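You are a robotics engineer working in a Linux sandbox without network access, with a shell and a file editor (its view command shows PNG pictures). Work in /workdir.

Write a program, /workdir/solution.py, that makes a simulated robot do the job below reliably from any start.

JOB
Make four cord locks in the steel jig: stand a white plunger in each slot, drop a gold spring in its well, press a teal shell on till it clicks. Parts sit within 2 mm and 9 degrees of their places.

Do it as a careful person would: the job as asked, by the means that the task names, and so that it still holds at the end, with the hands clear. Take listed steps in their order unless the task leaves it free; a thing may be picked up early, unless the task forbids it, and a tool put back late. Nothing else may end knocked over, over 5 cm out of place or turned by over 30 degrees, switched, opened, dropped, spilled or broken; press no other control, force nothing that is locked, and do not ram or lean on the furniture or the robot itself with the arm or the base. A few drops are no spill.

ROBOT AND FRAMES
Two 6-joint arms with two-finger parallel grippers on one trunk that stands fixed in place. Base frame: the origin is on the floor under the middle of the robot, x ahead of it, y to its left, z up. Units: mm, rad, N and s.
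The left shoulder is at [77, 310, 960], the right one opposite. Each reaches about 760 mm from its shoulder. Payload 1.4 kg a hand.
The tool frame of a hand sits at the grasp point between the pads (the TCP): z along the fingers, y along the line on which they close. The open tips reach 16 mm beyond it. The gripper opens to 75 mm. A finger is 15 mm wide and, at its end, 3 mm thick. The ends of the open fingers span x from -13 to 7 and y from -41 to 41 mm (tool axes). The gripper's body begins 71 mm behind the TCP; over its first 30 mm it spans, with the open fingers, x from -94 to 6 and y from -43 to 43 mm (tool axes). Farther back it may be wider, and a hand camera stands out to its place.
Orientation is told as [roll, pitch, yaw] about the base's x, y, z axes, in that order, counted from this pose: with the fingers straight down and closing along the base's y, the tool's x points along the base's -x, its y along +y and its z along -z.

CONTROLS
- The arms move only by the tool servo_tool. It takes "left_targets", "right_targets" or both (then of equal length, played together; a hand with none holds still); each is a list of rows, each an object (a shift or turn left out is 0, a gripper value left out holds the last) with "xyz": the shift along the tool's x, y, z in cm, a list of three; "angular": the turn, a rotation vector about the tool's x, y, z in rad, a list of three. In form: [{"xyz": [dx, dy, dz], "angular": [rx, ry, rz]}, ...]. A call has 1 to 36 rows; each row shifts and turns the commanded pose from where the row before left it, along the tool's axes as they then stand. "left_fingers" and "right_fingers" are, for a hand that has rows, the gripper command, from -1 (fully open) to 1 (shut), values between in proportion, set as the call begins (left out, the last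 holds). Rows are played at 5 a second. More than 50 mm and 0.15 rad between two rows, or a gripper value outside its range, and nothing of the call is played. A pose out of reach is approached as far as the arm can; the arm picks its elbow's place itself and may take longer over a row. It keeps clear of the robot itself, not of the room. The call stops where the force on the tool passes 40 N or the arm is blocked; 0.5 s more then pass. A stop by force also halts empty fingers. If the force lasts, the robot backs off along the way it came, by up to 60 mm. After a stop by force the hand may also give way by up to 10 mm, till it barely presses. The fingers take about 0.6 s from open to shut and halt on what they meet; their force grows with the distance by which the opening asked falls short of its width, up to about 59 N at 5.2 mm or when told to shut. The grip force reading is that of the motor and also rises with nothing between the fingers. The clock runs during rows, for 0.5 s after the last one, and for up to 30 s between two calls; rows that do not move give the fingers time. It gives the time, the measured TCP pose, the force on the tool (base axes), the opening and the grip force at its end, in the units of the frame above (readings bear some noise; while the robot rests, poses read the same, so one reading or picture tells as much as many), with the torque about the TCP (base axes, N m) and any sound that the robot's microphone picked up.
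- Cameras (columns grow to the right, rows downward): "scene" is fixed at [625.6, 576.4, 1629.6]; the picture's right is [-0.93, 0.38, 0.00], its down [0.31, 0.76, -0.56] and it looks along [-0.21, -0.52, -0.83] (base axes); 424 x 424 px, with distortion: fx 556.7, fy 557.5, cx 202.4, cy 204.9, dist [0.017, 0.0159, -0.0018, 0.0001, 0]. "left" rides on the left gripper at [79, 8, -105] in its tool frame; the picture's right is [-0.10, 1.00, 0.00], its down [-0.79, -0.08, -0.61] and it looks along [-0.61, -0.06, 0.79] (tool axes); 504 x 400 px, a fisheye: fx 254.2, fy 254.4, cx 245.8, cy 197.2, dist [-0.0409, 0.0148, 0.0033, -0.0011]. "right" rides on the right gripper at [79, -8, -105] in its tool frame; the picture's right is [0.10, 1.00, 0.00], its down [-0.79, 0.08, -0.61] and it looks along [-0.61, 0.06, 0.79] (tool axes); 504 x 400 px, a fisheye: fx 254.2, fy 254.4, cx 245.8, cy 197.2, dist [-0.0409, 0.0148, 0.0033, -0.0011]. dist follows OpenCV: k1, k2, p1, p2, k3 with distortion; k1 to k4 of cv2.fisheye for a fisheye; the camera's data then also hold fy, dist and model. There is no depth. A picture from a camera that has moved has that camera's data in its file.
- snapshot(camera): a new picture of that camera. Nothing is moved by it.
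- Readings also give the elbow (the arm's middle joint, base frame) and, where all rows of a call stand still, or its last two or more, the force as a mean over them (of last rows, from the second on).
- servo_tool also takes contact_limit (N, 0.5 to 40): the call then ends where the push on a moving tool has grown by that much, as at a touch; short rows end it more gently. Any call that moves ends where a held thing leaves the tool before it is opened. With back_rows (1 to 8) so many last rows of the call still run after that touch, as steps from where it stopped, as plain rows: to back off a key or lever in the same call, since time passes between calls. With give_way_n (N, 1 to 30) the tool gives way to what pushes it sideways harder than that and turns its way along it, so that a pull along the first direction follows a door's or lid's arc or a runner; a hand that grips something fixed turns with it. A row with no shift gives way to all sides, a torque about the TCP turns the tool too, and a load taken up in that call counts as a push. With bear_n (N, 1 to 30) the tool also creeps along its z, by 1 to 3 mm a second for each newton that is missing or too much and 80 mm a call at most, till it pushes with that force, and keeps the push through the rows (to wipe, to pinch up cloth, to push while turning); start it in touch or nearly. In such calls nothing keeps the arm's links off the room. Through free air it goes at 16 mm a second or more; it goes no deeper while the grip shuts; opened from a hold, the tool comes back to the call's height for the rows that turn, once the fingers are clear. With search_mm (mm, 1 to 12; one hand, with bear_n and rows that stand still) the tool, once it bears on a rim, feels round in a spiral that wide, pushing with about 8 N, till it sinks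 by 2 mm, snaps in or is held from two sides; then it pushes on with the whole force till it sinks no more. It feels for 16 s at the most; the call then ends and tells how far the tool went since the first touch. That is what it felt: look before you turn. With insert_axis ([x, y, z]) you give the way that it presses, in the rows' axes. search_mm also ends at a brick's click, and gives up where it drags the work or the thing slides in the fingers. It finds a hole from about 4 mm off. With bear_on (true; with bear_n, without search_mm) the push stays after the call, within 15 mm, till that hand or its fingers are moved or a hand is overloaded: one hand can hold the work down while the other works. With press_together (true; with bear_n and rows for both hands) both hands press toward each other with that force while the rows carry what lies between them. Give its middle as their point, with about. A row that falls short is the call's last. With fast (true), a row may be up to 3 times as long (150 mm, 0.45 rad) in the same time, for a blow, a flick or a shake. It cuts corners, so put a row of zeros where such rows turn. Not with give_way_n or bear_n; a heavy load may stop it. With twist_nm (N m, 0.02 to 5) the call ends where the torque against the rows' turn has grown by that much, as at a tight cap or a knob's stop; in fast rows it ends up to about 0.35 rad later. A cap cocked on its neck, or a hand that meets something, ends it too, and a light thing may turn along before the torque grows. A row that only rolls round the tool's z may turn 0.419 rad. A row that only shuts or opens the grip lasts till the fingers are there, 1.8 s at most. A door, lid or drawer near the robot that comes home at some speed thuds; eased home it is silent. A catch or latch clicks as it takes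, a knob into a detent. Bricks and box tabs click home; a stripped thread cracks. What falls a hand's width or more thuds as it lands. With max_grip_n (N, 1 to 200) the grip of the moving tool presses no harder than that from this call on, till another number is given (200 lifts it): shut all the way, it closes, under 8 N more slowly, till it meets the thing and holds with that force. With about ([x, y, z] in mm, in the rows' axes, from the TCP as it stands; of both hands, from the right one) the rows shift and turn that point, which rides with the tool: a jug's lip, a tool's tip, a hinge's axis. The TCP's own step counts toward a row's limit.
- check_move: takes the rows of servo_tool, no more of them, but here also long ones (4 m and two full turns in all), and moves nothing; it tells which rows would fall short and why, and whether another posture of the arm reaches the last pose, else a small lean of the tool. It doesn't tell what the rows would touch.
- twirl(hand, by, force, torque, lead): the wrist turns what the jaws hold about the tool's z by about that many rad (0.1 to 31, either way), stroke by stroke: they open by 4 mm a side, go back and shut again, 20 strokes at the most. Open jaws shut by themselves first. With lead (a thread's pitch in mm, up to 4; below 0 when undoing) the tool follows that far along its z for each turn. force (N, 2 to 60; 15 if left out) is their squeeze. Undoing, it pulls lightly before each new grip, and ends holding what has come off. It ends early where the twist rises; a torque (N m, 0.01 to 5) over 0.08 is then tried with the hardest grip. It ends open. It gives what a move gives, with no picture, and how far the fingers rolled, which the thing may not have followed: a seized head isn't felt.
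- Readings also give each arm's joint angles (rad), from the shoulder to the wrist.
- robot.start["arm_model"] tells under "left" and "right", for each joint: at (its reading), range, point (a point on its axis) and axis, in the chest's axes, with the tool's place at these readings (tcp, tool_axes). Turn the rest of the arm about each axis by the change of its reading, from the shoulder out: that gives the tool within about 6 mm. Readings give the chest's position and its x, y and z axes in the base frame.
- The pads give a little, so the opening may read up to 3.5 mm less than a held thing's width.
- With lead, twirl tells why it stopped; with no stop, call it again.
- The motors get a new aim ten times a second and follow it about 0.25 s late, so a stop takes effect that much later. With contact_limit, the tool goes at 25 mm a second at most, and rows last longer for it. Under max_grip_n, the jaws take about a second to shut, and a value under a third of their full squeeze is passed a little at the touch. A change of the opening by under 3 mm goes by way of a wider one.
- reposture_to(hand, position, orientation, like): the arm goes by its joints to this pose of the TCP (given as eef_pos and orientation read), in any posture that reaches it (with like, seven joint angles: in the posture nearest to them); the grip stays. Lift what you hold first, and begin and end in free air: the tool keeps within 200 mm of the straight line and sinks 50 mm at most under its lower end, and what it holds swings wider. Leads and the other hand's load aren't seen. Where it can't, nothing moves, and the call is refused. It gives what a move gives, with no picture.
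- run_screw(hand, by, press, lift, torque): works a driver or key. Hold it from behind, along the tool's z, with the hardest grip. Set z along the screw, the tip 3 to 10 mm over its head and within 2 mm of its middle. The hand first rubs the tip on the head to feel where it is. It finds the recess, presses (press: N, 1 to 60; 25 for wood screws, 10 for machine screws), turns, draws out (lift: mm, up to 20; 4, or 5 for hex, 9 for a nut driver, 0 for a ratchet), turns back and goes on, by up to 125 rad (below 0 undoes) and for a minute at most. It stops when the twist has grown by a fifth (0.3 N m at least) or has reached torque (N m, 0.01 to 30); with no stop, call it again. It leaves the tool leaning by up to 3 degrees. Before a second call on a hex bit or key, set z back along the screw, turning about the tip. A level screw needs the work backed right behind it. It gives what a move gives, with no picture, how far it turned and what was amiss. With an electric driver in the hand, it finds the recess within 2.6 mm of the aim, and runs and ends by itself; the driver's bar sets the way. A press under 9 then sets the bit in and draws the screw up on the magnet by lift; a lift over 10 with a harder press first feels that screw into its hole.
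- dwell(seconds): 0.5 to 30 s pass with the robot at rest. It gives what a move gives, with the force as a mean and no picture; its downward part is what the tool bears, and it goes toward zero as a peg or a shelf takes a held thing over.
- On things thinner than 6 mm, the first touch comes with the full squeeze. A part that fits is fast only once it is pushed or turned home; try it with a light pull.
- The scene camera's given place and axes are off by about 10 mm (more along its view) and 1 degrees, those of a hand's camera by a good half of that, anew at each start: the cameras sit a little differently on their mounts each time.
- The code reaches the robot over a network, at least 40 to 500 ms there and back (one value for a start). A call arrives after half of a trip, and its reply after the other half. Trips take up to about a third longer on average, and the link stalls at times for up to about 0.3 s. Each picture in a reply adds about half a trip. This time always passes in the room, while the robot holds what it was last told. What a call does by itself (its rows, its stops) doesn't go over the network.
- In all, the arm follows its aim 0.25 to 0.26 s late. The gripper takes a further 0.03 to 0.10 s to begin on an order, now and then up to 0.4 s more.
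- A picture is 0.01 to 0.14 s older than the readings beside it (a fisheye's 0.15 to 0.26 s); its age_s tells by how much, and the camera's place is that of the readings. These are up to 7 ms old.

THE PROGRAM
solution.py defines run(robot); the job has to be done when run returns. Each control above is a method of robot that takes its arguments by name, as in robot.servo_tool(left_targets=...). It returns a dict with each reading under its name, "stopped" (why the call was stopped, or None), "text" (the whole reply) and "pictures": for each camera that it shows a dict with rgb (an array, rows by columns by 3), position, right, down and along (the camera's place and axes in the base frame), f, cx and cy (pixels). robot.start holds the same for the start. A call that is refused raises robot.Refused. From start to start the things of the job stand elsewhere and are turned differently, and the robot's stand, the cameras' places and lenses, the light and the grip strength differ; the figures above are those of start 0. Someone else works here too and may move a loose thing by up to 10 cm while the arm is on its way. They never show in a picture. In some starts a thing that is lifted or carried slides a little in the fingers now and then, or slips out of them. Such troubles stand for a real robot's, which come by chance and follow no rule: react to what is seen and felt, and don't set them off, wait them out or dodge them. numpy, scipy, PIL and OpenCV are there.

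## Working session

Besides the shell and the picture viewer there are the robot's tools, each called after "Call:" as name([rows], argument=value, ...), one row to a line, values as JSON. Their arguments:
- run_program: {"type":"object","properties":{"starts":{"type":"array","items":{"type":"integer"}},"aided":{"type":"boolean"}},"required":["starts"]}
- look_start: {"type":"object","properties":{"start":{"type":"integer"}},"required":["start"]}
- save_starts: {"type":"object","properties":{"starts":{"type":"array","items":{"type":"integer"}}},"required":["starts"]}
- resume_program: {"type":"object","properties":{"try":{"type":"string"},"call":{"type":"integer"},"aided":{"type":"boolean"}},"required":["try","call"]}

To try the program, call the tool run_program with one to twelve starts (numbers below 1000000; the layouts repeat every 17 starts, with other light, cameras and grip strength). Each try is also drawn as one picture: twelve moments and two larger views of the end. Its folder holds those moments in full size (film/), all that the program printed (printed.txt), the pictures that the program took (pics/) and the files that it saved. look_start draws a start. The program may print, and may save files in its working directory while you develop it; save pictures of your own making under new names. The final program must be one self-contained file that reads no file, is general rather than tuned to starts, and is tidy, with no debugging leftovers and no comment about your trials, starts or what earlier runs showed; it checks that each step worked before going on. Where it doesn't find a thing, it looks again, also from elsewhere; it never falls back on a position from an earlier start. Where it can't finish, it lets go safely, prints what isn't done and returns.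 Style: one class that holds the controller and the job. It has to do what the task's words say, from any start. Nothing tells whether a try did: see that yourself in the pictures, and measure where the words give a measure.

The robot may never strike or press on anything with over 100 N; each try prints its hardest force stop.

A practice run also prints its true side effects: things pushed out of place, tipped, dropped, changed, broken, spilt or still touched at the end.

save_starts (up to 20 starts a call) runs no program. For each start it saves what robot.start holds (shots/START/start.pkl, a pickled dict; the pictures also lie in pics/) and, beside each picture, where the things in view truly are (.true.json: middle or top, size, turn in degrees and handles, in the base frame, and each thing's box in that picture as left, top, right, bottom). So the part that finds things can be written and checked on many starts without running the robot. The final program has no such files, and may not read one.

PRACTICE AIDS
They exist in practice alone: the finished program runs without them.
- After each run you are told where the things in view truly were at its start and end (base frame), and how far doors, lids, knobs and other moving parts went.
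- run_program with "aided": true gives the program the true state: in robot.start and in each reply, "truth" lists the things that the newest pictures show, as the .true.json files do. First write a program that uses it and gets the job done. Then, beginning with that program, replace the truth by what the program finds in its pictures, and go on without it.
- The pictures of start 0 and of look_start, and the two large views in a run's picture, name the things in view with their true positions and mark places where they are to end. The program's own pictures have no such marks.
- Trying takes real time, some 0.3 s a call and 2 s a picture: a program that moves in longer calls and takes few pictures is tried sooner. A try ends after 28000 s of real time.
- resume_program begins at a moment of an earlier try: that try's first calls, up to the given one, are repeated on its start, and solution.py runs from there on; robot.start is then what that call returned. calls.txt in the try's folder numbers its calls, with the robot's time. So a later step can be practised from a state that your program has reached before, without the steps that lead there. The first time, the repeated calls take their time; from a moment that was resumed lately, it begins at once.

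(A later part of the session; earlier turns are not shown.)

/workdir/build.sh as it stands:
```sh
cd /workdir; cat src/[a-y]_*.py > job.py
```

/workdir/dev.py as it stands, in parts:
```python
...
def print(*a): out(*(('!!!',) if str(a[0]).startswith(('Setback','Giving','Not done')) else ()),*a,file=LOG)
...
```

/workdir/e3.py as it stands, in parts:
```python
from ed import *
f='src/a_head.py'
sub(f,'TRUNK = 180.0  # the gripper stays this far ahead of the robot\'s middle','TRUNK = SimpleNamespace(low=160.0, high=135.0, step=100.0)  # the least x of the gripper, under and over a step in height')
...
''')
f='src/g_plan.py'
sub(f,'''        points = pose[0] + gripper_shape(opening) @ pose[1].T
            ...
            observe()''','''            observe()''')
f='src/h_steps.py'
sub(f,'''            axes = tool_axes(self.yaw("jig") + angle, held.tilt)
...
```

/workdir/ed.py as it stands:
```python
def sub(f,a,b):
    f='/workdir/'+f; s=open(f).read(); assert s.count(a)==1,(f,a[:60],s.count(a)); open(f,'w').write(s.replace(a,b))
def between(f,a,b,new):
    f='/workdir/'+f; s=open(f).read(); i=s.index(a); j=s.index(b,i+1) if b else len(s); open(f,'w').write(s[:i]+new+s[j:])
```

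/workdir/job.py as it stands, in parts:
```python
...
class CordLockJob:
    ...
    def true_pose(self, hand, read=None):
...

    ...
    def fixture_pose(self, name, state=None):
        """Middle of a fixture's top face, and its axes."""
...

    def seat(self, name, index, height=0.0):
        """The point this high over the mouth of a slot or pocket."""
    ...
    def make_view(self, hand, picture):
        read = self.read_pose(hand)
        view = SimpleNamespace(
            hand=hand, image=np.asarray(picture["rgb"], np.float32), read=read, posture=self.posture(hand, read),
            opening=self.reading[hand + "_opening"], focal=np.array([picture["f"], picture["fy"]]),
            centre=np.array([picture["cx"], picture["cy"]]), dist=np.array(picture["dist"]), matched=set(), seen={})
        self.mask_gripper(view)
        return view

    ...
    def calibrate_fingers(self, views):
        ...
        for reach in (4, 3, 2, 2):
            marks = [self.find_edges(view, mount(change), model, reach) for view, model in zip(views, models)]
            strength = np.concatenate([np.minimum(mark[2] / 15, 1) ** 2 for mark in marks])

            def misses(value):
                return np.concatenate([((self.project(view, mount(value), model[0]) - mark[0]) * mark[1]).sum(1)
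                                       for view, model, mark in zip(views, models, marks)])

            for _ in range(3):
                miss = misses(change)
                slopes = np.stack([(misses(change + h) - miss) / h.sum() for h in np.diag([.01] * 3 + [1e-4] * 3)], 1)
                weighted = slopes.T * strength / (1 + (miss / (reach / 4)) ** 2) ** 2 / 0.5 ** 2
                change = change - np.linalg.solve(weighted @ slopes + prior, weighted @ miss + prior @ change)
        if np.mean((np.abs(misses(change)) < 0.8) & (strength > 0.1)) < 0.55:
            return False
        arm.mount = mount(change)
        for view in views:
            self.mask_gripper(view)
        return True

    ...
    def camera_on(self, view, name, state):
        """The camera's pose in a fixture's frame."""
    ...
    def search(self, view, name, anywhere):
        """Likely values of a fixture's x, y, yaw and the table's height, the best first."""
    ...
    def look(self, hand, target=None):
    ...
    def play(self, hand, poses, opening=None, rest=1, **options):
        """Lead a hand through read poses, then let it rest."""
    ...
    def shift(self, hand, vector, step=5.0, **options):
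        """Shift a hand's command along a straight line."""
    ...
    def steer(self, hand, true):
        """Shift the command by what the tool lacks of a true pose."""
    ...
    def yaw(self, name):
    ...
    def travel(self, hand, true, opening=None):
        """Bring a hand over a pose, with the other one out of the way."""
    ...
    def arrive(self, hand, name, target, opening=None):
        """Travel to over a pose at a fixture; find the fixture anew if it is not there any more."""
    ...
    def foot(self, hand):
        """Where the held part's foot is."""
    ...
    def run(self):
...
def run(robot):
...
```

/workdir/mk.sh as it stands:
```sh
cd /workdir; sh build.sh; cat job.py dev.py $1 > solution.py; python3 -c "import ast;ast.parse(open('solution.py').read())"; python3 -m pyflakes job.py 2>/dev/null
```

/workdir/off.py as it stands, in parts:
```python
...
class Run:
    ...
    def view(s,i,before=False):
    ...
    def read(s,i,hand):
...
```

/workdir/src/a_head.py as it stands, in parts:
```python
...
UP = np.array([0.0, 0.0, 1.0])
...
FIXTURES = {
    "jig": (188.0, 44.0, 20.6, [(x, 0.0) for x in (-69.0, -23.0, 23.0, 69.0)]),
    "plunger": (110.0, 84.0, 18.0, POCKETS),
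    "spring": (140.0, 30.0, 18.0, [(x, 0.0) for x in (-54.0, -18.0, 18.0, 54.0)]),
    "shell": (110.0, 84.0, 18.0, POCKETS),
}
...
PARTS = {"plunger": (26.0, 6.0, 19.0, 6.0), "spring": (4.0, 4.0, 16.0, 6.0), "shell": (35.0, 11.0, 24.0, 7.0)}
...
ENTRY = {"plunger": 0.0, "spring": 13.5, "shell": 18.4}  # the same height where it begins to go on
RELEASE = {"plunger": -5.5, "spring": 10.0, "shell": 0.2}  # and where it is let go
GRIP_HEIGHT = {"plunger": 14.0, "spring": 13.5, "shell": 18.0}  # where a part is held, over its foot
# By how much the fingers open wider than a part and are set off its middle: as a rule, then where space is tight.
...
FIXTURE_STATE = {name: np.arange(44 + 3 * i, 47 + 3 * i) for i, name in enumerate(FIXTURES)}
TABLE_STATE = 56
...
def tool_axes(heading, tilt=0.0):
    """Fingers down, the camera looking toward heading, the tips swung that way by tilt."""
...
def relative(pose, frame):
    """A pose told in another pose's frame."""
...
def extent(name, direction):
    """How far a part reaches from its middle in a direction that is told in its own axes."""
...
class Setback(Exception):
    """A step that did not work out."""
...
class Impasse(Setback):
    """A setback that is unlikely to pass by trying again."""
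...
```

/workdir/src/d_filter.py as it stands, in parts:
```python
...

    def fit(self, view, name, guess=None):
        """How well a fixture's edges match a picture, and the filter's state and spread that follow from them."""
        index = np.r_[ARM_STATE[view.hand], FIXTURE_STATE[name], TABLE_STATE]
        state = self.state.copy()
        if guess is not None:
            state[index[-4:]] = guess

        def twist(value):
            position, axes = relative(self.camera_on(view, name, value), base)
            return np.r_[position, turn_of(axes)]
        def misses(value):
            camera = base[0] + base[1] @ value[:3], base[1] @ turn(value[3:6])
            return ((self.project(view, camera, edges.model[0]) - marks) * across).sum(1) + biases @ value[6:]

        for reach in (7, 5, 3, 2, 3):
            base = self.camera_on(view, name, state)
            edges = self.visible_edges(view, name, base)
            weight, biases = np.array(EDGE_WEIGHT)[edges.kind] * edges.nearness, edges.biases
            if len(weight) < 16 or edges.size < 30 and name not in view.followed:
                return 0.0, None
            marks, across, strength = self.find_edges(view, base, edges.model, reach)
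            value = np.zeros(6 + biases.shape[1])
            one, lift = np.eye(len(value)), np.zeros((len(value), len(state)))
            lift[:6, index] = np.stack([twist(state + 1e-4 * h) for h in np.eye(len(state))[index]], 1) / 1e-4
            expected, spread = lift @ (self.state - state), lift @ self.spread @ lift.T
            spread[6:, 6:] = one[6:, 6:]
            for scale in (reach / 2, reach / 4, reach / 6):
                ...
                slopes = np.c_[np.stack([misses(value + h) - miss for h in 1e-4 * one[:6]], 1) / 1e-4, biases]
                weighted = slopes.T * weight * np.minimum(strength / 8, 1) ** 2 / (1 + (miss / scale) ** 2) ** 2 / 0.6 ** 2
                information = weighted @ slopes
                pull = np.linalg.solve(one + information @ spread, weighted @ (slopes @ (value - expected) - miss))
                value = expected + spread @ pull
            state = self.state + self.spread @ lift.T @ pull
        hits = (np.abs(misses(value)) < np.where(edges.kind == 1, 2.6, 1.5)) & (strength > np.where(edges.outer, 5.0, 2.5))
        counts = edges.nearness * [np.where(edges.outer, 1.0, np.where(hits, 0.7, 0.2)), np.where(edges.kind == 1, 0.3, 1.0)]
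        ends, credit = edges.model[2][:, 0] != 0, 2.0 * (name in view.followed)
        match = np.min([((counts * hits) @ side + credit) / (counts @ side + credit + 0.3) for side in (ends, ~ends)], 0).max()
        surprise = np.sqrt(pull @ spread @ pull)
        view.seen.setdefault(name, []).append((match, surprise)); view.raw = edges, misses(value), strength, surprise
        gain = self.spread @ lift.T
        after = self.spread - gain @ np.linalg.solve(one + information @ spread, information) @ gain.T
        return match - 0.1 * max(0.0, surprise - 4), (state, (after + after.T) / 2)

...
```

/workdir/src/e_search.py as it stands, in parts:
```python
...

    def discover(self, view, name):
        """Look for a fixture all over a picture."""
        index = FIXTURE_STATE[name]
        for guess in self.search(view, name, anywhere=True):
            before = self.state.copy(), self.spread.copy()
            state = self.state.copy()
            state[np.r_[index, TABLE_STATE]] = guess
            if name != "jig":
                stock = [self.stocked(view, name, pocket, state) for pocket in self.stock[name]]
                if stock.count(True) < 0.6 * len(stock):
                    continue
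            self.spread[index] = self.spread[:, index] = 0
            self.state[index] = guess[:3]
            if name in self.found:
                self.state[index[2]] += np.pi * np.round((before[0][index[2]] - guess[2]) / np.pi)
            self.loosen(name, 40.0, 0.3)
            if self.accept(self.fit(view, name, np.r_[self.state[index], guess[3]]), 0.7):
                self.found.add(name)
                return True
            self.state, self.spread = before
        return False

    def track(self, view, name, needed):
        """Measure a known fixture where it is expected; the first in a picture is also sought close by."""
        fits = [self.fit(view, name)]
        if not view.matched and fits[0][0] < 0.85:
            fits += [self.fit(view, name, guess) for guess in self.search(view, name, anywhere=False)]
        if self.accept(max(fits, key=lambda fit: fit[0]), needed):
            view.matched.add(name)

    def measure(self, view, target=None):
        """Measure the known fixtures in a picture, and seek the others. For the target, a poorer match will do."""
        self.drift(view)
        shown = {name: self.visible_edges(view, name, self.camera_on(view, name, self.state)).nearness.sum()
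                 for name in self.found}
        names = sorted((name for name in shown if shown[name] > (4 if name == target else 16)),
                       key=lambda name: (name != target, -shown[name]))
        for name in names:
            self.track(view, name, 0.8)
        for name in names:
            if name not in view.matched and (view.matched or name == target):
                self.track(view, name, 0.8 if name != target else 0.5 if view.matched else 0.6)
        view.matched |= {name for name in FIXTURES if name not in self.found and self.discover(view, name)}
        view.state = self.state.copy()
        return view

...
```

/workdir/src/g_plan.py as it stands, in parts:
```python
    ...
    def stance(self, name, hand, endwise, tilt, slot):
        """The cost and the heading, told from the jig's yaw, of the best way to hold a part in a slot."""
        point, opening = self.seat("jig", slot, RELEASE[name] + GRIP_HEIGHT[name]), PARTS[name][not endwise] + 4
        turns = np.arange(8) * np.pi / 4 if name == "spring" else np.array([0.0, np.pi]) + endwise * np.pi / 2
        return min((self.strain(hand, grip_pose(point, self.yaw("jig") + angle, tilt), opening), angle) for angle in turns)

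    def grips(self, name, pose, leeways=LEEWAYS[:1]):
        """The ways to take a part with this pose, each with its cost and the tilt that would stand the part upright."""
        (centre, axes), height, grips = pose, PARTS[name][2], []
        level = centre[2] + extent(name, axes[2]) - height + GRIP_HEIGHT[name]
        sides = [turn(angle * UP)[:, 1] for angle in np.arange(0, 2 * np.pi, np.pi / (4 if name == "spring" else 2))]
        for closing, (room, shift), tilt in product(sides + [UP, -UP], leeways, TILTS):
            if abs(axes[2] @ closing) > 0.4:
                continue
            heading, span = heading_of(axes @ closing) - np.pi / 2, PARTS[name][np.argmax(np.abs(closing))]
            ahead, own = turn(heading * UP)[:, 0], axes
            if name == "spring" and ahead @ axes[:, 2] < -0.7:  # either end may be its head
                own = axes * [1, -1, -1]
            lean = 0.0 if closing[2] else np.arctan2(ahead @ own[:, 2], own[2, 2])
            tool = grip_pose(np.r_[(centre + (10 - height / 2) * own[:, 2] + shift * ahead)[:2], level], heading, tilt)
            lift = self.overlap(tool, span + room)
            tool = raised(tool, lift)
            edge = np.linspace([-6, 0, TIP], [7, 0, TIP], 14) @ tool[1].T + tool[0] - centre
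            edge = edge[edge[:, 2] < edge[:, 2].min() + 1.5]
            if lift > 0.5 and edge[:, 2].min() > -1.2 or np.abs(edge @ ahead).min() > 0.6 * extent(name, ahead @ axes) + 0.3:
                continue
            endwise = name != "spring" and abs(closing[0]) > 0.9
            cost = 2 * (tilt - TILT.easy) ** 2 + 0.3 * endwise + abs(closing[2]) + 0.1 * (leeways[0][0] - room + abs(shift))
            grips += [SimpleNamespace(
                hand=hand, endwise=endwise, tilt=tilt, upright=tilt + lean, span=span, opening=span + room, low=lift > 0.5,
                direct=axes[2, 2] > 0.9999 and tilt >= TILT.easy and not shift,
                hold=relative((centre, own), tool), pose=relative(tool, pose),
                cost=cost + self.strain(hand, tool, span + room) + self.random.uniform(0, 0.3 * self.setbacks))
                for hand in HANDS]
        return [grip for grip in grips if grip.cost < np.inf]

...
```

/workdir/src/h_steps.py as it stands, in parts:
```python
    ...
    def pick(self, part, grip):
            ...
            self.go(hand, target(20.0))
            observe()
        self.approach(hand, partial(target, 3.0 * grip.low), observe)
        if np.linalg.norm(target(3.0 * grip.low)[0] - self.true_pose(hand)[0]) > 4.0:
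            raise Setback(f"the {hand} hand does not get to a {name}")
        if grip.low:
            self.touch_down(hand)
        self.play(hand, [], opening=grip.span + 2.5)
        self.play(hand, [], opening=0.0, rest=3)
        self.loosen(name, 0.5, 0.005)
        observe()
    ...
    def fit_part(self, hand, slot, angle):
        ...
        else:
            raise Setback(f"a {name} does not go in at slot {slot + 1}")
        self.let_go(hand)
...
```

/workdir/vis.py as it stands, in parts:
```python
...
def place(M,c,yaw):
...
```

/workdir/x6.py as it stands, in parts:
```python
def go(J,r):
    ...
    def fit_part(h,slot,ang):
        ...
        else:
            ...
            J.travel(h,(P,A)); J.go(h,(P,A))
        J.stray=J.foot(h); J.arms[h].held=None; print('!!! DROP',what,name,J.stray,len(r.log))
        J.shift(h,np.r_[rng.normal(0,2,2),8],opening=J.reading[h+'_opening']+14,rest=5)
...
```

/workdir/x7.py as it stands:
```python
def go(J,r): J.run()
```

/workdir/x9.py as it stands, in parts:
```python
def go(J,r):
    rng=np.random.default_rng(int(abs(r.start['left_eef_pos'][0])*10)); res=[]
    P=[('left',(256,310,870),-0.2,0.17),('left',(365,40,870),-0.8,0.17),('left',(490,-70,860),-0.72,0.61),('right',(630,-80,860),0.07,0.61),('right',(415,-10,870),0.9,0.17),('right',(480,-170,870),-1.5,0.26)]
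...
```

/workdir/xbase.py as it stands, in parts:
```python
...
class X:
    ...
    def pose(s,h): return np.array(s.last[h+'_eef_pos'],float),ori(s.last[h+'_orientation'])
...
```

View /workdir/pics/m.png

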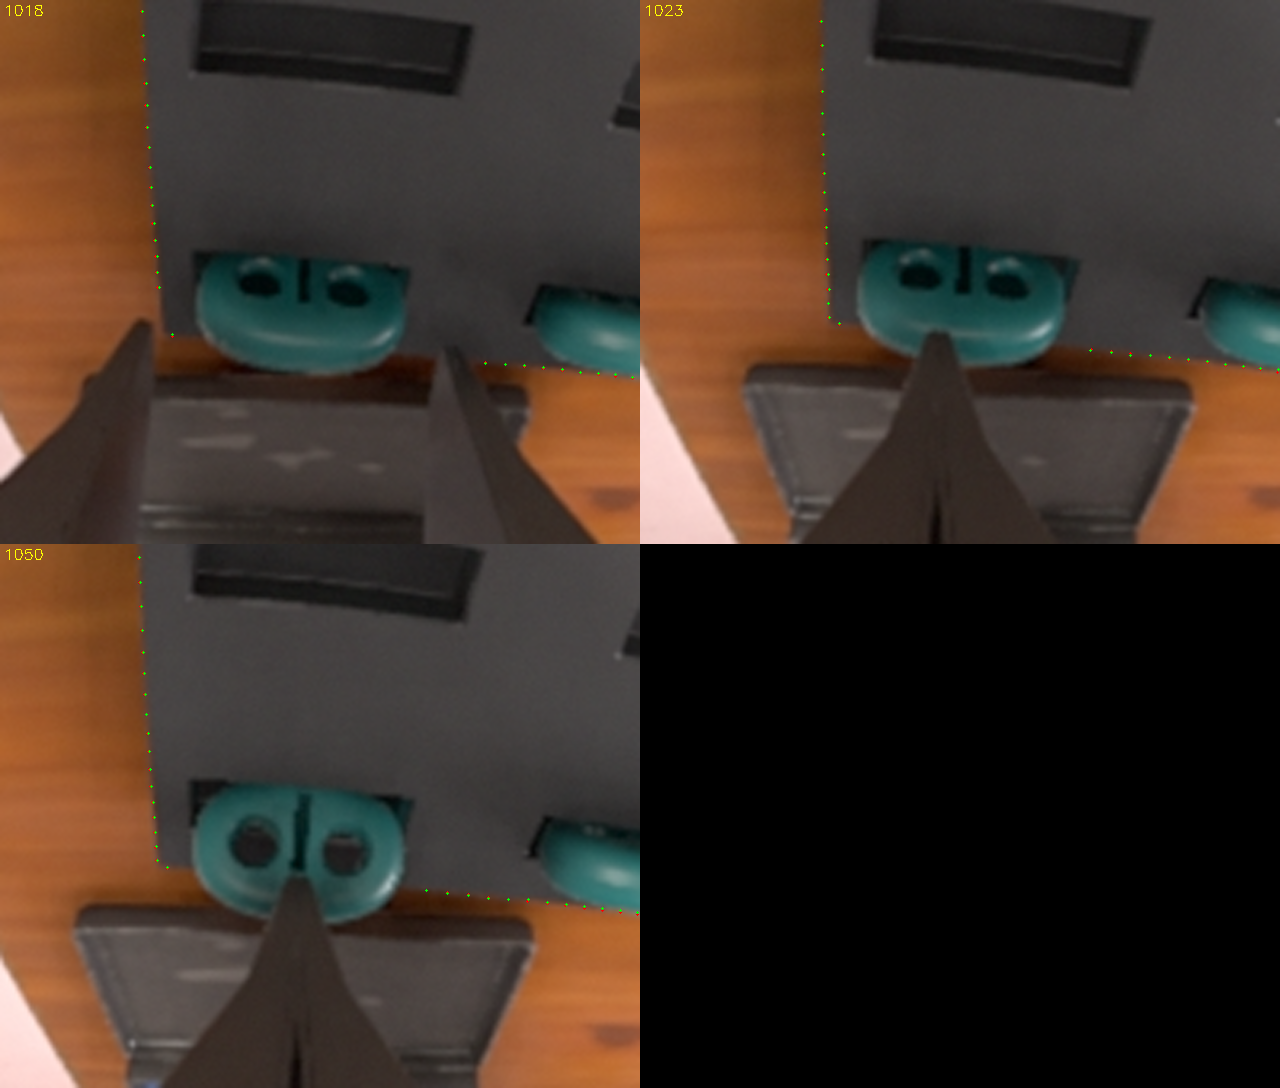

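```bash
cd /workdir; cat > s17.py <<'E'
import sys,glob,re,numpy as np
for d in sorted(sum([glob.glob(f'runs/{a}*') for a in sys.argv[1:]],[])):
    L=open(d+'/dev.txt').read().split('\n'); i=0
    for i,l in enumerate(L):
        if l.startswith('PLAN shell') and 'end=True' in l and 'low=False' in l and l.split()[2]!='None':
            prev=None
            for k in range(i+1,min(i+70,len(L))):
                m=re.match(r'\s+(\d+) . t \S+ \[(.*?)\] F \[(.*?)\] op (\S+) (\S+)',L[k])
                if L[k].startswith('PLAN'): break
                if m:
                    p=np.array(eval(m[2])); 
                    if float(m[5])>30:
                        e=[re.search(r'ERR \w+ \[(.*?)\] true \[.*?\] \S+ (\d+)',x) for x in L[k:k+14]]; e=[(x[1],x[2]) for x in e if x]
                        print(d[5:],' '.join(l.split()[2:6]),'rise',round(p[2]-prev[2],1),'F',m[3],'op',m[4],e[:1],e[2:3]); break
                    prev=p
E
python3 s17.py 014 015 016 017 019 021 | cut -c1-200
```

```text
017_start17 3 right end=True tilt=0.44 rise 0.0 F 1.3, 0.1, 0.1 op 33.5 [('-0.07  0.07  0.11', '2')] [(' 0.73 -0.19 -2.19', '2')]
017_start17 0 right end=True tilt=0.68 rise 0.0 F -1.0, -0.7, 0.8 op 33.7 [('-0.2  -0.35 -1.09', '4')] [('-0.85  0.57 -0.56', '4')]
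017_start17 1 right end=True tilt=0.53 rise -0.5 F -0.8, -0.3, 0.9 op 33.7 [('-0.35  0.25 -0.61', '4')] [('-0.25 -0.19 -0.82', '3')]
019_start51 0 right end=True tilt=0.68 rise 0.8 F -2.5, -0.9, -0.6 op 33.5 [('-0.87 -1.1  -0.53', '0')] [('-0.17 -1.44 -0.59', '0')]
019_start51 1 right end=True tilt=0.53 rise -0.6 F -1.0, -0.4, 1.1 op 33.3 [('-1.21 -0.78 -0.9 ', '4')] [(' 0.   -1.24 -0.89', '5')]
019_start51 2 right end=True tilt=0.53 rise 0.0 F 0.4, -0.3, 0.2 op 33.5 [(' 0.57 -1.42 -1.18', '4')] [(' 0.45 -1.18 -0.8 ', '4')]
019_start51 3 right end=True tilt=0.44 rise 0.8 F -1.6, 0.3, -0.3 op 33.5 [(' 0.16 -0.48 -1.01', '3')] [(' 0.51 -1.19 -2.31', '3')]
019_start57 2 right end=True tilt=0.44 rise -0.3 F 2.1, 0.9, 2.2 op 33.4 [('0.34 0.8  0.68', '2')] [('-0.58 -0.48  0.  ', '3')]
019_start57 0 right end=True tilt=0.35 rise 0.0 F 3.7, 0.8, 3.8 op 33.3 [('-0.6  -0.    0.36', '0')] [('-0.09  0.16  0.72', '1')]
019_start65 2 right end=True tilt=0.35 rise -1.3 F 4.2, 1.0, -0.7 op 33.8 [('-0.22 -0.66  0.46', '3')] []
021_start74 2 right end=True tilt=0.44 rise 0.2 F 0.7, 0.5, -0.4 op 0.0 [] []
021_start74 0 right end=True tilt=0.35 rise 6.7 F -3.1, -0.5, 9.5 op 0.0 [] []
021_start74 0 right end=True tilt=0.35 rise 4.4 F -2.4, 0.1, 5.0 op 0.0 [] []
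021_start74 0 right end=True tilt=0.35 rise 3.9 F -1.0, -1.0, 3.0 op 0.0 [] []
021_start74 0 right end=True tilt=0.35 rise 4.3 F 0.3, 0.5, 3.6 op 0.0 [] []
021_start74 0 right end=True tilt=0.26 rise 0.1 F 5.5, 0.5, -0.1 op 33.5 [('-3.74 -0.02 -0.33', '36')] [('-4.52 -0.69 -0.36', '36')]
021_start74 2 right end=True tilt=0.44 rise 0.0 F -2.0, -0.4, -0.9 op 33.6 [(' 3.03  0.15 -0.1 ', '30')] [('1.75 0.13 0.11', '29')]
```

```bash
cd /workdir; python3 - <<'E'
from ed import *
sub('src/a_head.py','''GRIP_HEIGHT = {"plunger": 14.0, "spring": 13.5, "shell": 18.0}  # where a part is held, over its foot''',
'''# Where a part is held, over its foot: by its faces, and by its ends, where the fingers must pass its round shoulders.
GRIP_HEIGHT = {"plunger": (14.0, 14.0), "spring": (13.5, 13.5), "shell": (18.0, 15.0)}''')
sub('src/g_plan.py','''RELEASE[name] + GRIP_HEIGHT[name]), PARTS''','''RELEASE[name] + GRIP_HEIGHT[name][endwise]), PARTS''')
sub('src/g_plan.py','''        level = centre[2] + extent(name, axes[2]) - height + GRIP_HEIGHT[name]
''','')
sub('src/g_plan.py','''            lean = 0.0 if closing[2] else np.arctan2(ahead @ own[:, 2], own[2, 2])
''','''            lean = 0.0 if closing[2] else np.arctan2(ahead @ own[:, 2], own[2, 2])
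            endwise = name != "spring" and bool(abs(closing[0]) > 0.9)
            level = centre[2] + extent(name, axes[2]) - height + GRIP_HEIGHT[name][endwise]
''')
sub('src/g_plan.py','''            endwise = name != "spring" and abs(closing[0]) > 0.9
''','')
sub('src/h_steps.py','''raise Setback(f"a {name} does not go in at slot {slot + 1}")''','''raise Impasse(f"a {name} does not go in at slot {slot + 1}")''')
sub('src/h_steps.py','''        self.play(hand, [], opening=0.0, rest=3)
''','''        for _ in range(3):
            self.play(hand, [], opening=0.0, rest=3)
            if not self.reading["stopped"]:
                break
''')
sub('src/e_search.py','''    def discover(self, view, name):
        """Look for a fixture all over a picture."""
        index = FIXTURE_STATE[name]
        for guess in self.search(view, name, anywhere=True):''','''    def discover(self, view, name, anywhere=True, needed=0.7):
        """Look for a fixture all over a picture or about its last place, with no trust in that place."""
        index = FIXTURE_STATE[name]
        for guess in self.search(view, name, anywhere):''')
sub('src/e_search.py','guess[3]]), 0.7):','guess[3]]), needed):')
E
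sh build.sh; cat > s18.py <<'E'
from off import *
import re
for d in sorted(sum([glob.glob(f'runs/{a}*') for a in sys.argv[1:]],[])):
    R=Run(d[5:]); J=R.J; n=0; tot=0
    for l in open(d+'/dev.txt'):
        m=re.match(r'  look (\d+) (.) (\w+) (.*)',l)
        if not m or m[3]=='None': continue
        i=int(m[1]); name=m[3]; tot+=1
        if i>1100: break
        s=re.search(name[:3]+r'(!?):(\S+)',m[4])
        if not s: continue
        sc=max(float(a.split('/')[0])-0.1*max(0,float(a.split('/')[1])-4) for a in s[2].split(','))
        if sc>=0.88: continue
        v=R.view(i); v.followed=set(); before=J.state.copy(); p0=J.camera_on(v,name,J.state); tip0=relative(J.true_pose(v.hand),J.fixture_pose(name))[0]
        ok=J.discover(v,name,False,0.85); n+=1
        tip1=relative(J.true_pose(v.hand),J.fixture_pose(name))[0]
        if ok and np.linalg.norm(tip1-tip0)>2 or sc<0.7: print(d[5:],i,name,'in place %.2f'%sc,'reloc',ok,np.round(v.seen.get(name,[(0,0)])[-1],2),(tip1-tip0).round(1),'height',tip0[2].round())
    print(d[5:],'tried',n,'of',tot,flush=True)
E
timeout 560 python3 s18.py 021 019 2>&1 | cut -c1-140 | tail -120
```

```text
019_start51 642 jig in place 0.67 reloc False [0 0] [0. 0. 0.] height 18.0
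019_start51 953 jig in place 0.67 reloc False [0.53 0.34] [0. 0. 0.] height 111.0
019_start51 tried 15 of 193
019_start52 93 jig in place 0.87 reloc True [0.93 0.73] [-6.1  0.  -0. ] height 21.0
019_start52 tried 9 of 123
019_start53 tried 11 of 117
019_start54 tried 6 of 117
019_start57 358 jig in place 0.22 reloc True [0.96 2.75] [-3.3 -0.3 -1.4] height 38.0
019_start57 366 jig in place 0.19 reloc True [0.96 2.09] [3.9 0.1 0.7] height 41.0
019_start57 367 jig in place 0.19 reloc True [0.96 1.96] [3.7 0.1 0.8] height 41.0
019_start57 tried 13 of 134
019_start61 tried 16 of 124
019_start64 221 spring in place 0.81 reloc True [0.87 0.19] [ 2.7 -0.2 -0. ] height 41.0
019_start64 tried 4 of 112
019_start65 tried 7 of 130
019_start66 tried 4 of 123
019_start72 tried 4 of 115
021_start70 26 plunger in place 0.51 reloc False [0 0] [0. 0. 0.] height 23.0
021_start70 31 plunger in place 0.57 reloc False [0 0] [0. 0. 0.] height 18.0
021_start70 33 plunger in place 0.65 reloc False [0.29 0.31] [0. 0. 0.] height 32.0
021_start70 tried 21 of 112
021_start73 tried 9 of 114
021_start74 387 shell in place 0.68 reloc False [0 0] [0. 0. 0.] height 109.0
021_start74 389 shell in place 0.62 reloc True [0.98 1.11] [  0.1 -11.1   0.1] height 46.0
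021_start74 393 shell in place 0.62 reloc True [0.99 1.13] [ -0.  -11.3   0.1] height 28.0
021_start74 398 shell in place 0.54 reloc True [0.99 0.87] [ -0.  -11.2   0.1] height 24.0
021_start74 931 shell in place 0.65 reloc True [0.98 0.56] [  0.1 -11.4   0.1] height 112.0
021_start74 933 shell in place 0.54 reloc True [0.99 0.77] [  0.1 -11.4   0. ] height 45.0
021_start74 938 shell in place 0.46 reloc True [0.99 1.04] [  0.3 -11.7   0.1] height 28.0
021_start74 940 shell in place 0.43 reloc True [0.99 0.94] [  0.3 -11.6   0.1] height 28.0
021_start74 946 shell in place 0.54 reloc True [0.98 0.55] [ -0.  -11.4   0.1] height 112.0
021_start74 948 shell in place 0.52 reloc True [0.99 0.74] [  0.1 -11.4   0.1] height 46.0
021_start74 953 shell in place 0.45 reloc True [0.99 0.96] [  0.4 -11.4   0.1] height 28.0
021_start74 955 shell in place 0.40 reloc True [0.99 0.95] [  0.2 -11.4   0.2] height 27.0
021_start74 961 shell in place 0.38 reloc False [0 0] [0. 0. 0.] height 108.0
021_start74 963 shell in place 0.38 reloc False [0 0] [0. 0. 0.] height 109.0
021_start74 tried 20 of 119
021_start75 173 jig in place 0.87 reloc True [0.93 0.9 ] [-14.1   0.    0.1] height 20.0
021_start75 tried 3 of 112
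021_start76 tried 11 of 112
021_start77 176 jig in place 0.87 reloc True [0.93 0.64] [11.7 -0.   0.1] height 22.0
021_start77 tried 15 of 112
021_start79 tried 22 of 121
021_start80 tried 18 of 112
021_start81 54 jig in place 0.87 reloc True [0.93 0.67] [-31.4  -0.    0. ] height 21.0
021_start81 tried 13 of 112
021_start84 tried 7 of 114
```

```bash
cd /workdir; python3 - <<'E'
from ed import *
sub('src/d_filter.py','''    def fit(self, view, name, guess=None):
        """How well a fixture's edges match a picture, and the filter's state and spread that follow from them."""''',
'''    def fit(self, view, name, guess, followed):
        """How well a fixture's edges match a picture, and the filter's state and spread that follow from them.

        Few edges will do for a fixture that has been followed from picture to picture.
        """''')
sub('src/d_filter.py','edges.size < 30 and name not in view.followed:','edges.size < 30 and not followed:')
sub('src/d_filter.py','2.0 * (name in view.followed)','2.0 * followed')
sub('src/e_search.py','np.r_[self.state[index], guess[3]]), needed):','np.r_[self.state[index], guess[3]], followed=False), needed):')
sub('src/e_search.py','''        fits = [self.fit(view, name)]
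        if not view.matched and fits[0][0] < 0.85:
            fits += [self.fit(view, name, guess) for guess in self.search(view, name, anywhere=False)]
''','''        fit = partial(self.fit, view, name, followed=name in view.followed)
        fits = [fit(None)]
        if not view.matched and fits[0][0] < 0.85:
            fits += map(fit, self.search(view, name, anywhere=False))
''')
sub('src/e_search.py','''        """Measure the known fixtures in a picture, and seek the others. For the target, a poorer match will do."""''',
'''        """Measure the known fixtures in a picture, and seek the others.

        A target that matches poorly is taken to be nearby if it matches there clearly; else the poor match will do.
        """''')
sub('src/e_search.py','''            if name not in view.matched and (view.matched or name == target):
                self.track(view, name, 0.8 if name != target else 0.5 if view.matched else 0.6)
''','''            if view.matched and name not in view.matched:
                self.track(view, name, 0.8)
        if target in set(names) - view.matched:
            if self.discover(view, target, anywhere=False, needed=0.95):
                view.matched.add(target)
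            else:
                self.track(view, target, 0.5 if view.matched else 0.6)
''')
sub('src/e_search.py','max(fits, key=lambda fit: fit[0])','max(fits, key=lambda result: result[0])')
E
sh mk.sh x7.py; sed -n '/def discover/,/def snap/p' src/e_search.py; grep -n 'self.fit(' src/*.py
```

```text
    def discover(self, view, name, anywhere=True, needed=0.7):
        """Look for a fixture all over a picture or about its last place, with no trust in that place."""
        index = FIXTURE_STATE[name]
        for guess in self.search(view, name, anywhere):
            before = self.state.copy(), self.spread.copy()
            state = self.state.copy()
            state[np.r_[index, TABLE_STATE]] = guess
            if name != "jig":
                stock = [self.stocked(view, name, pocket, state) for pocket in self.stock[name]]
                if stock.count(True) < 0.6 * len(stock):
                    continue
            self.spread[index] = self.spread[:, index] = 0
            self.state[index] = guess[:3]
            if name in self.found:
                self.state[index[2]] += np.pi * np.round((before[0][index[2]] - guess[2]) / np.pi)
            self.loosen(name, 40.0, 0.3)
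            if self.accept(self.fit(view, name, np.r_[self.state[index], guess[3]], followed=False), needed):
                self.found.add(name)
                return True
            self.state, self.spread = before
        return False

    def track(self, view, name, needed):
        """Measure a known fixture where it is expected; the first in a picture is also sought close by."""
        fit = partial(self.fit, view, name, followed=name in view.followed)
        fits = [fit(None)]
        if not view.matched and fits[0][0] < 0.85:
            fits += map(fit, self.search(view, name, anywhere=False))
        if self.accept(max(fits, key=lambda result: result[0]), needed):
            view.matched.add(name)

    def measure(self, view, target=None):
        """Measure the known fixtures in a picture, and seek the others.

        A target that matches poorly is taken to be nearby if it matches there clearly; else the poor match will do.
        """
        self.drift(view)
        shown = {name: self.visible_edges(view, name, self.camera_on(view, name, self.state)).nearness.sum()
                 for name in self.found}
        names = sorted((name for name in shown if shown[name] > (4 if name == target else 16)),
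                       key=lambda name: (name != target, -shown[name]))
        for name in names:
            self.track(view, name, 0.8)
        for name in names:
            if view.matched and name not in view.matched:
                self.track(view, name, 0.8)
        if target in set(names) - view.matched:
            if self.discover(view, target, anywhere=False, needed=0.95):
                view.matched.add(target)
            else:
                self.track(view, target, 0.5 if view.matched else 0.6)
        view.matched |= {name for name in FIXTURES if name not in self.found and self.discover(view, name)}
        view.state = self.state.copy()
        return view

    def snap(self, hand):
src/e_search.py:79:            if self.accept(self.fit(view, name, np.r_[self.state[index], guess[3]], followed=False), needed):
```

```bash
cd /workdir; grep -l MOVED runs/*/dev.txt; grep -h MOVED runs/*/dev.txt | cut -c1-150 | head; python3 - <<'E'
from ed import *
sub('src/e_search.py','''            state = self.state.copy()
            state[np.r_[index, TABLE_STATE]] = guess
''','''            guess[2] += np.pi * np.round((self.yaw(name) - guess[2]) / np.pi)  # its seats keep their numbers
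            state = self.state.copy()
            state[np.r_[index, TABLE_STATE]] = guess
''')
sub('src/e_search.py','''            if name in self.found:
                self.state[index[2]] += np.pi * np.round((before[0][index[2]] - guess[2]) / np.pi)
''','')
sub('src/e_search.py','self.fit(view, name, np.r_[self.state[index], guess[3]], followed=False)','self.fit(view, name, guess, followed=False)')
E
sh mk.sh x6.py
```

```text
runs/016_start18/dev.txt
runs/017_start44/dev.txt
runs/017_start49/dev.txt
runs/017_start55/dev.txt
!!! MOVED plunger holder [301.0, 217.0, 749.0] -84.0 [303.0, 221.0, 749.0] -82.0
!!! MOVED cord lock shell [654.0, 463.0, 743.0] 48.0 [671.0, 481.0, 743.0] 40.0
!!! MOVED cord lock shell [671.0, 481.0, 743.0] 40.0 [654.0, 463.0, 743.0] 48.0
!!! MOVED cord lock shell [654.0, 463.0, 743.0] 48.0 [663.0, 440.0, 743.0] 175.0
!!! MOVED cord lock shell [663.0, 440.0, 743.0] 175.0 [654.0, 463.0, 743.0] 48.0
!!! MOVED cord lock shell [754.0, 613.0, 743.0] 48.0 [756.0, 555.0, 743.0] 31.0
!!! MOVED cord lock shell [756.0, 555.0, 743.0] 31.0 [754.0, 613.0, 743.0] 48.0
!!! MOVED cord lock shell [754.0, 613.0, 743.0] 48.0 [756.0, 555.0, 743.0] 31.0
!!! MOVED cord lock shell [756.0, 555.0, 743.0] 31.0 [754.0, 613.0, 743.0] 48.0
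!!! MOVED cord lock shell [754.0, 613.0, 743.0] 48.0 [756.0, 555.0, 743.0] 31.0
```

```bash
cd /workdir; cat > x10.py <<'E'
def go(J,r):
    rng=np.random.default_rng(int(abs(r.start['left_eef_pos'][0])*10)); fit=J.fit_part; arrive=J.arrive; play=J.play
    todo={n:list(rng.permutation(['holder','table','jig','table'] if n!='shell' else ['holder','jig','jig','table','jig'])[:1]) for n in PARTS}; count={n:int(rng.integers(0,4)) for n in PARTS}
    when={n:int(rng.integers(0,4 if n!='jig' else 12)) for n in FIXTURES if rng.random()<0.6}
    def arrive2(h,name,*a,**k):
        if name in when:
            when[name]-=1
            if when[name]<0:
                del when[name]; d=rng.choice([10,20,40,70,100]); an=rng.uniform(0,6.28); i=FIXTURE_STATE[name]
                J.state[i]+=[d*np.cos(an),d*np.sin(an),rng.normal(0,0.002*d)]; print('!!! SHIFT',name,d,round(an,1),len(r.log))
                try: arrive(h,name,*a,**k)
                finally: print('!!! ARRIVED',len(r.log))
                return
        return arrive(h,name,*a,**k)
    def play2(*a,**k):
        if len(r.log)>1700: raise KeyError('cap')
        return play(*a,**k)
    def fit_part(h,slot,ang):
        held=J.arms[h].held; name=held.name; done=sum(st>list(PARTS).index(name) for st in J.stages)
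        if not todo[name] or done<count[name]: return fit(h,slot,ang)
        what=todo[name].pop()
        if what=='holder': J.shift(h,rng.uniform(0,35)*UP,step=15)
        else:
            A=tool_axes(J.yaw('jig')+ang,held.tilt); P=J.seat('jig',slot,ENTRY[name]+rng.uniform(3,30))-A@held.pose[0]
            if what=='table': P=0.5*(P+J.true_pose(h)[0])+np.r_[rng.uniform(-30,30,2),0]; P[2]=rng.uniform(825,850)
            J.travel(h,(P,A)); J.look(h,'jig'); J.go(h,(P,A))
            if what=='jig': J.look(h,'jig'); J.steer(h,(P,A))
        J.stray=J.foot(h); J.arms[h].held=None; print('!!! DROP',what,name,J.stray,len(r.log))
        J.shift(h,np.r_[rng.normal(0,1,2),8],opening=J.reading[h+'_opening']+14,rest=5)
        raise Setback('dropped')
    J.fit_part=fit_part; J.arrive=arrive2; J.play=play2; J.run()
E
sh mk.sh x10.py
```

```text
(no output)
```

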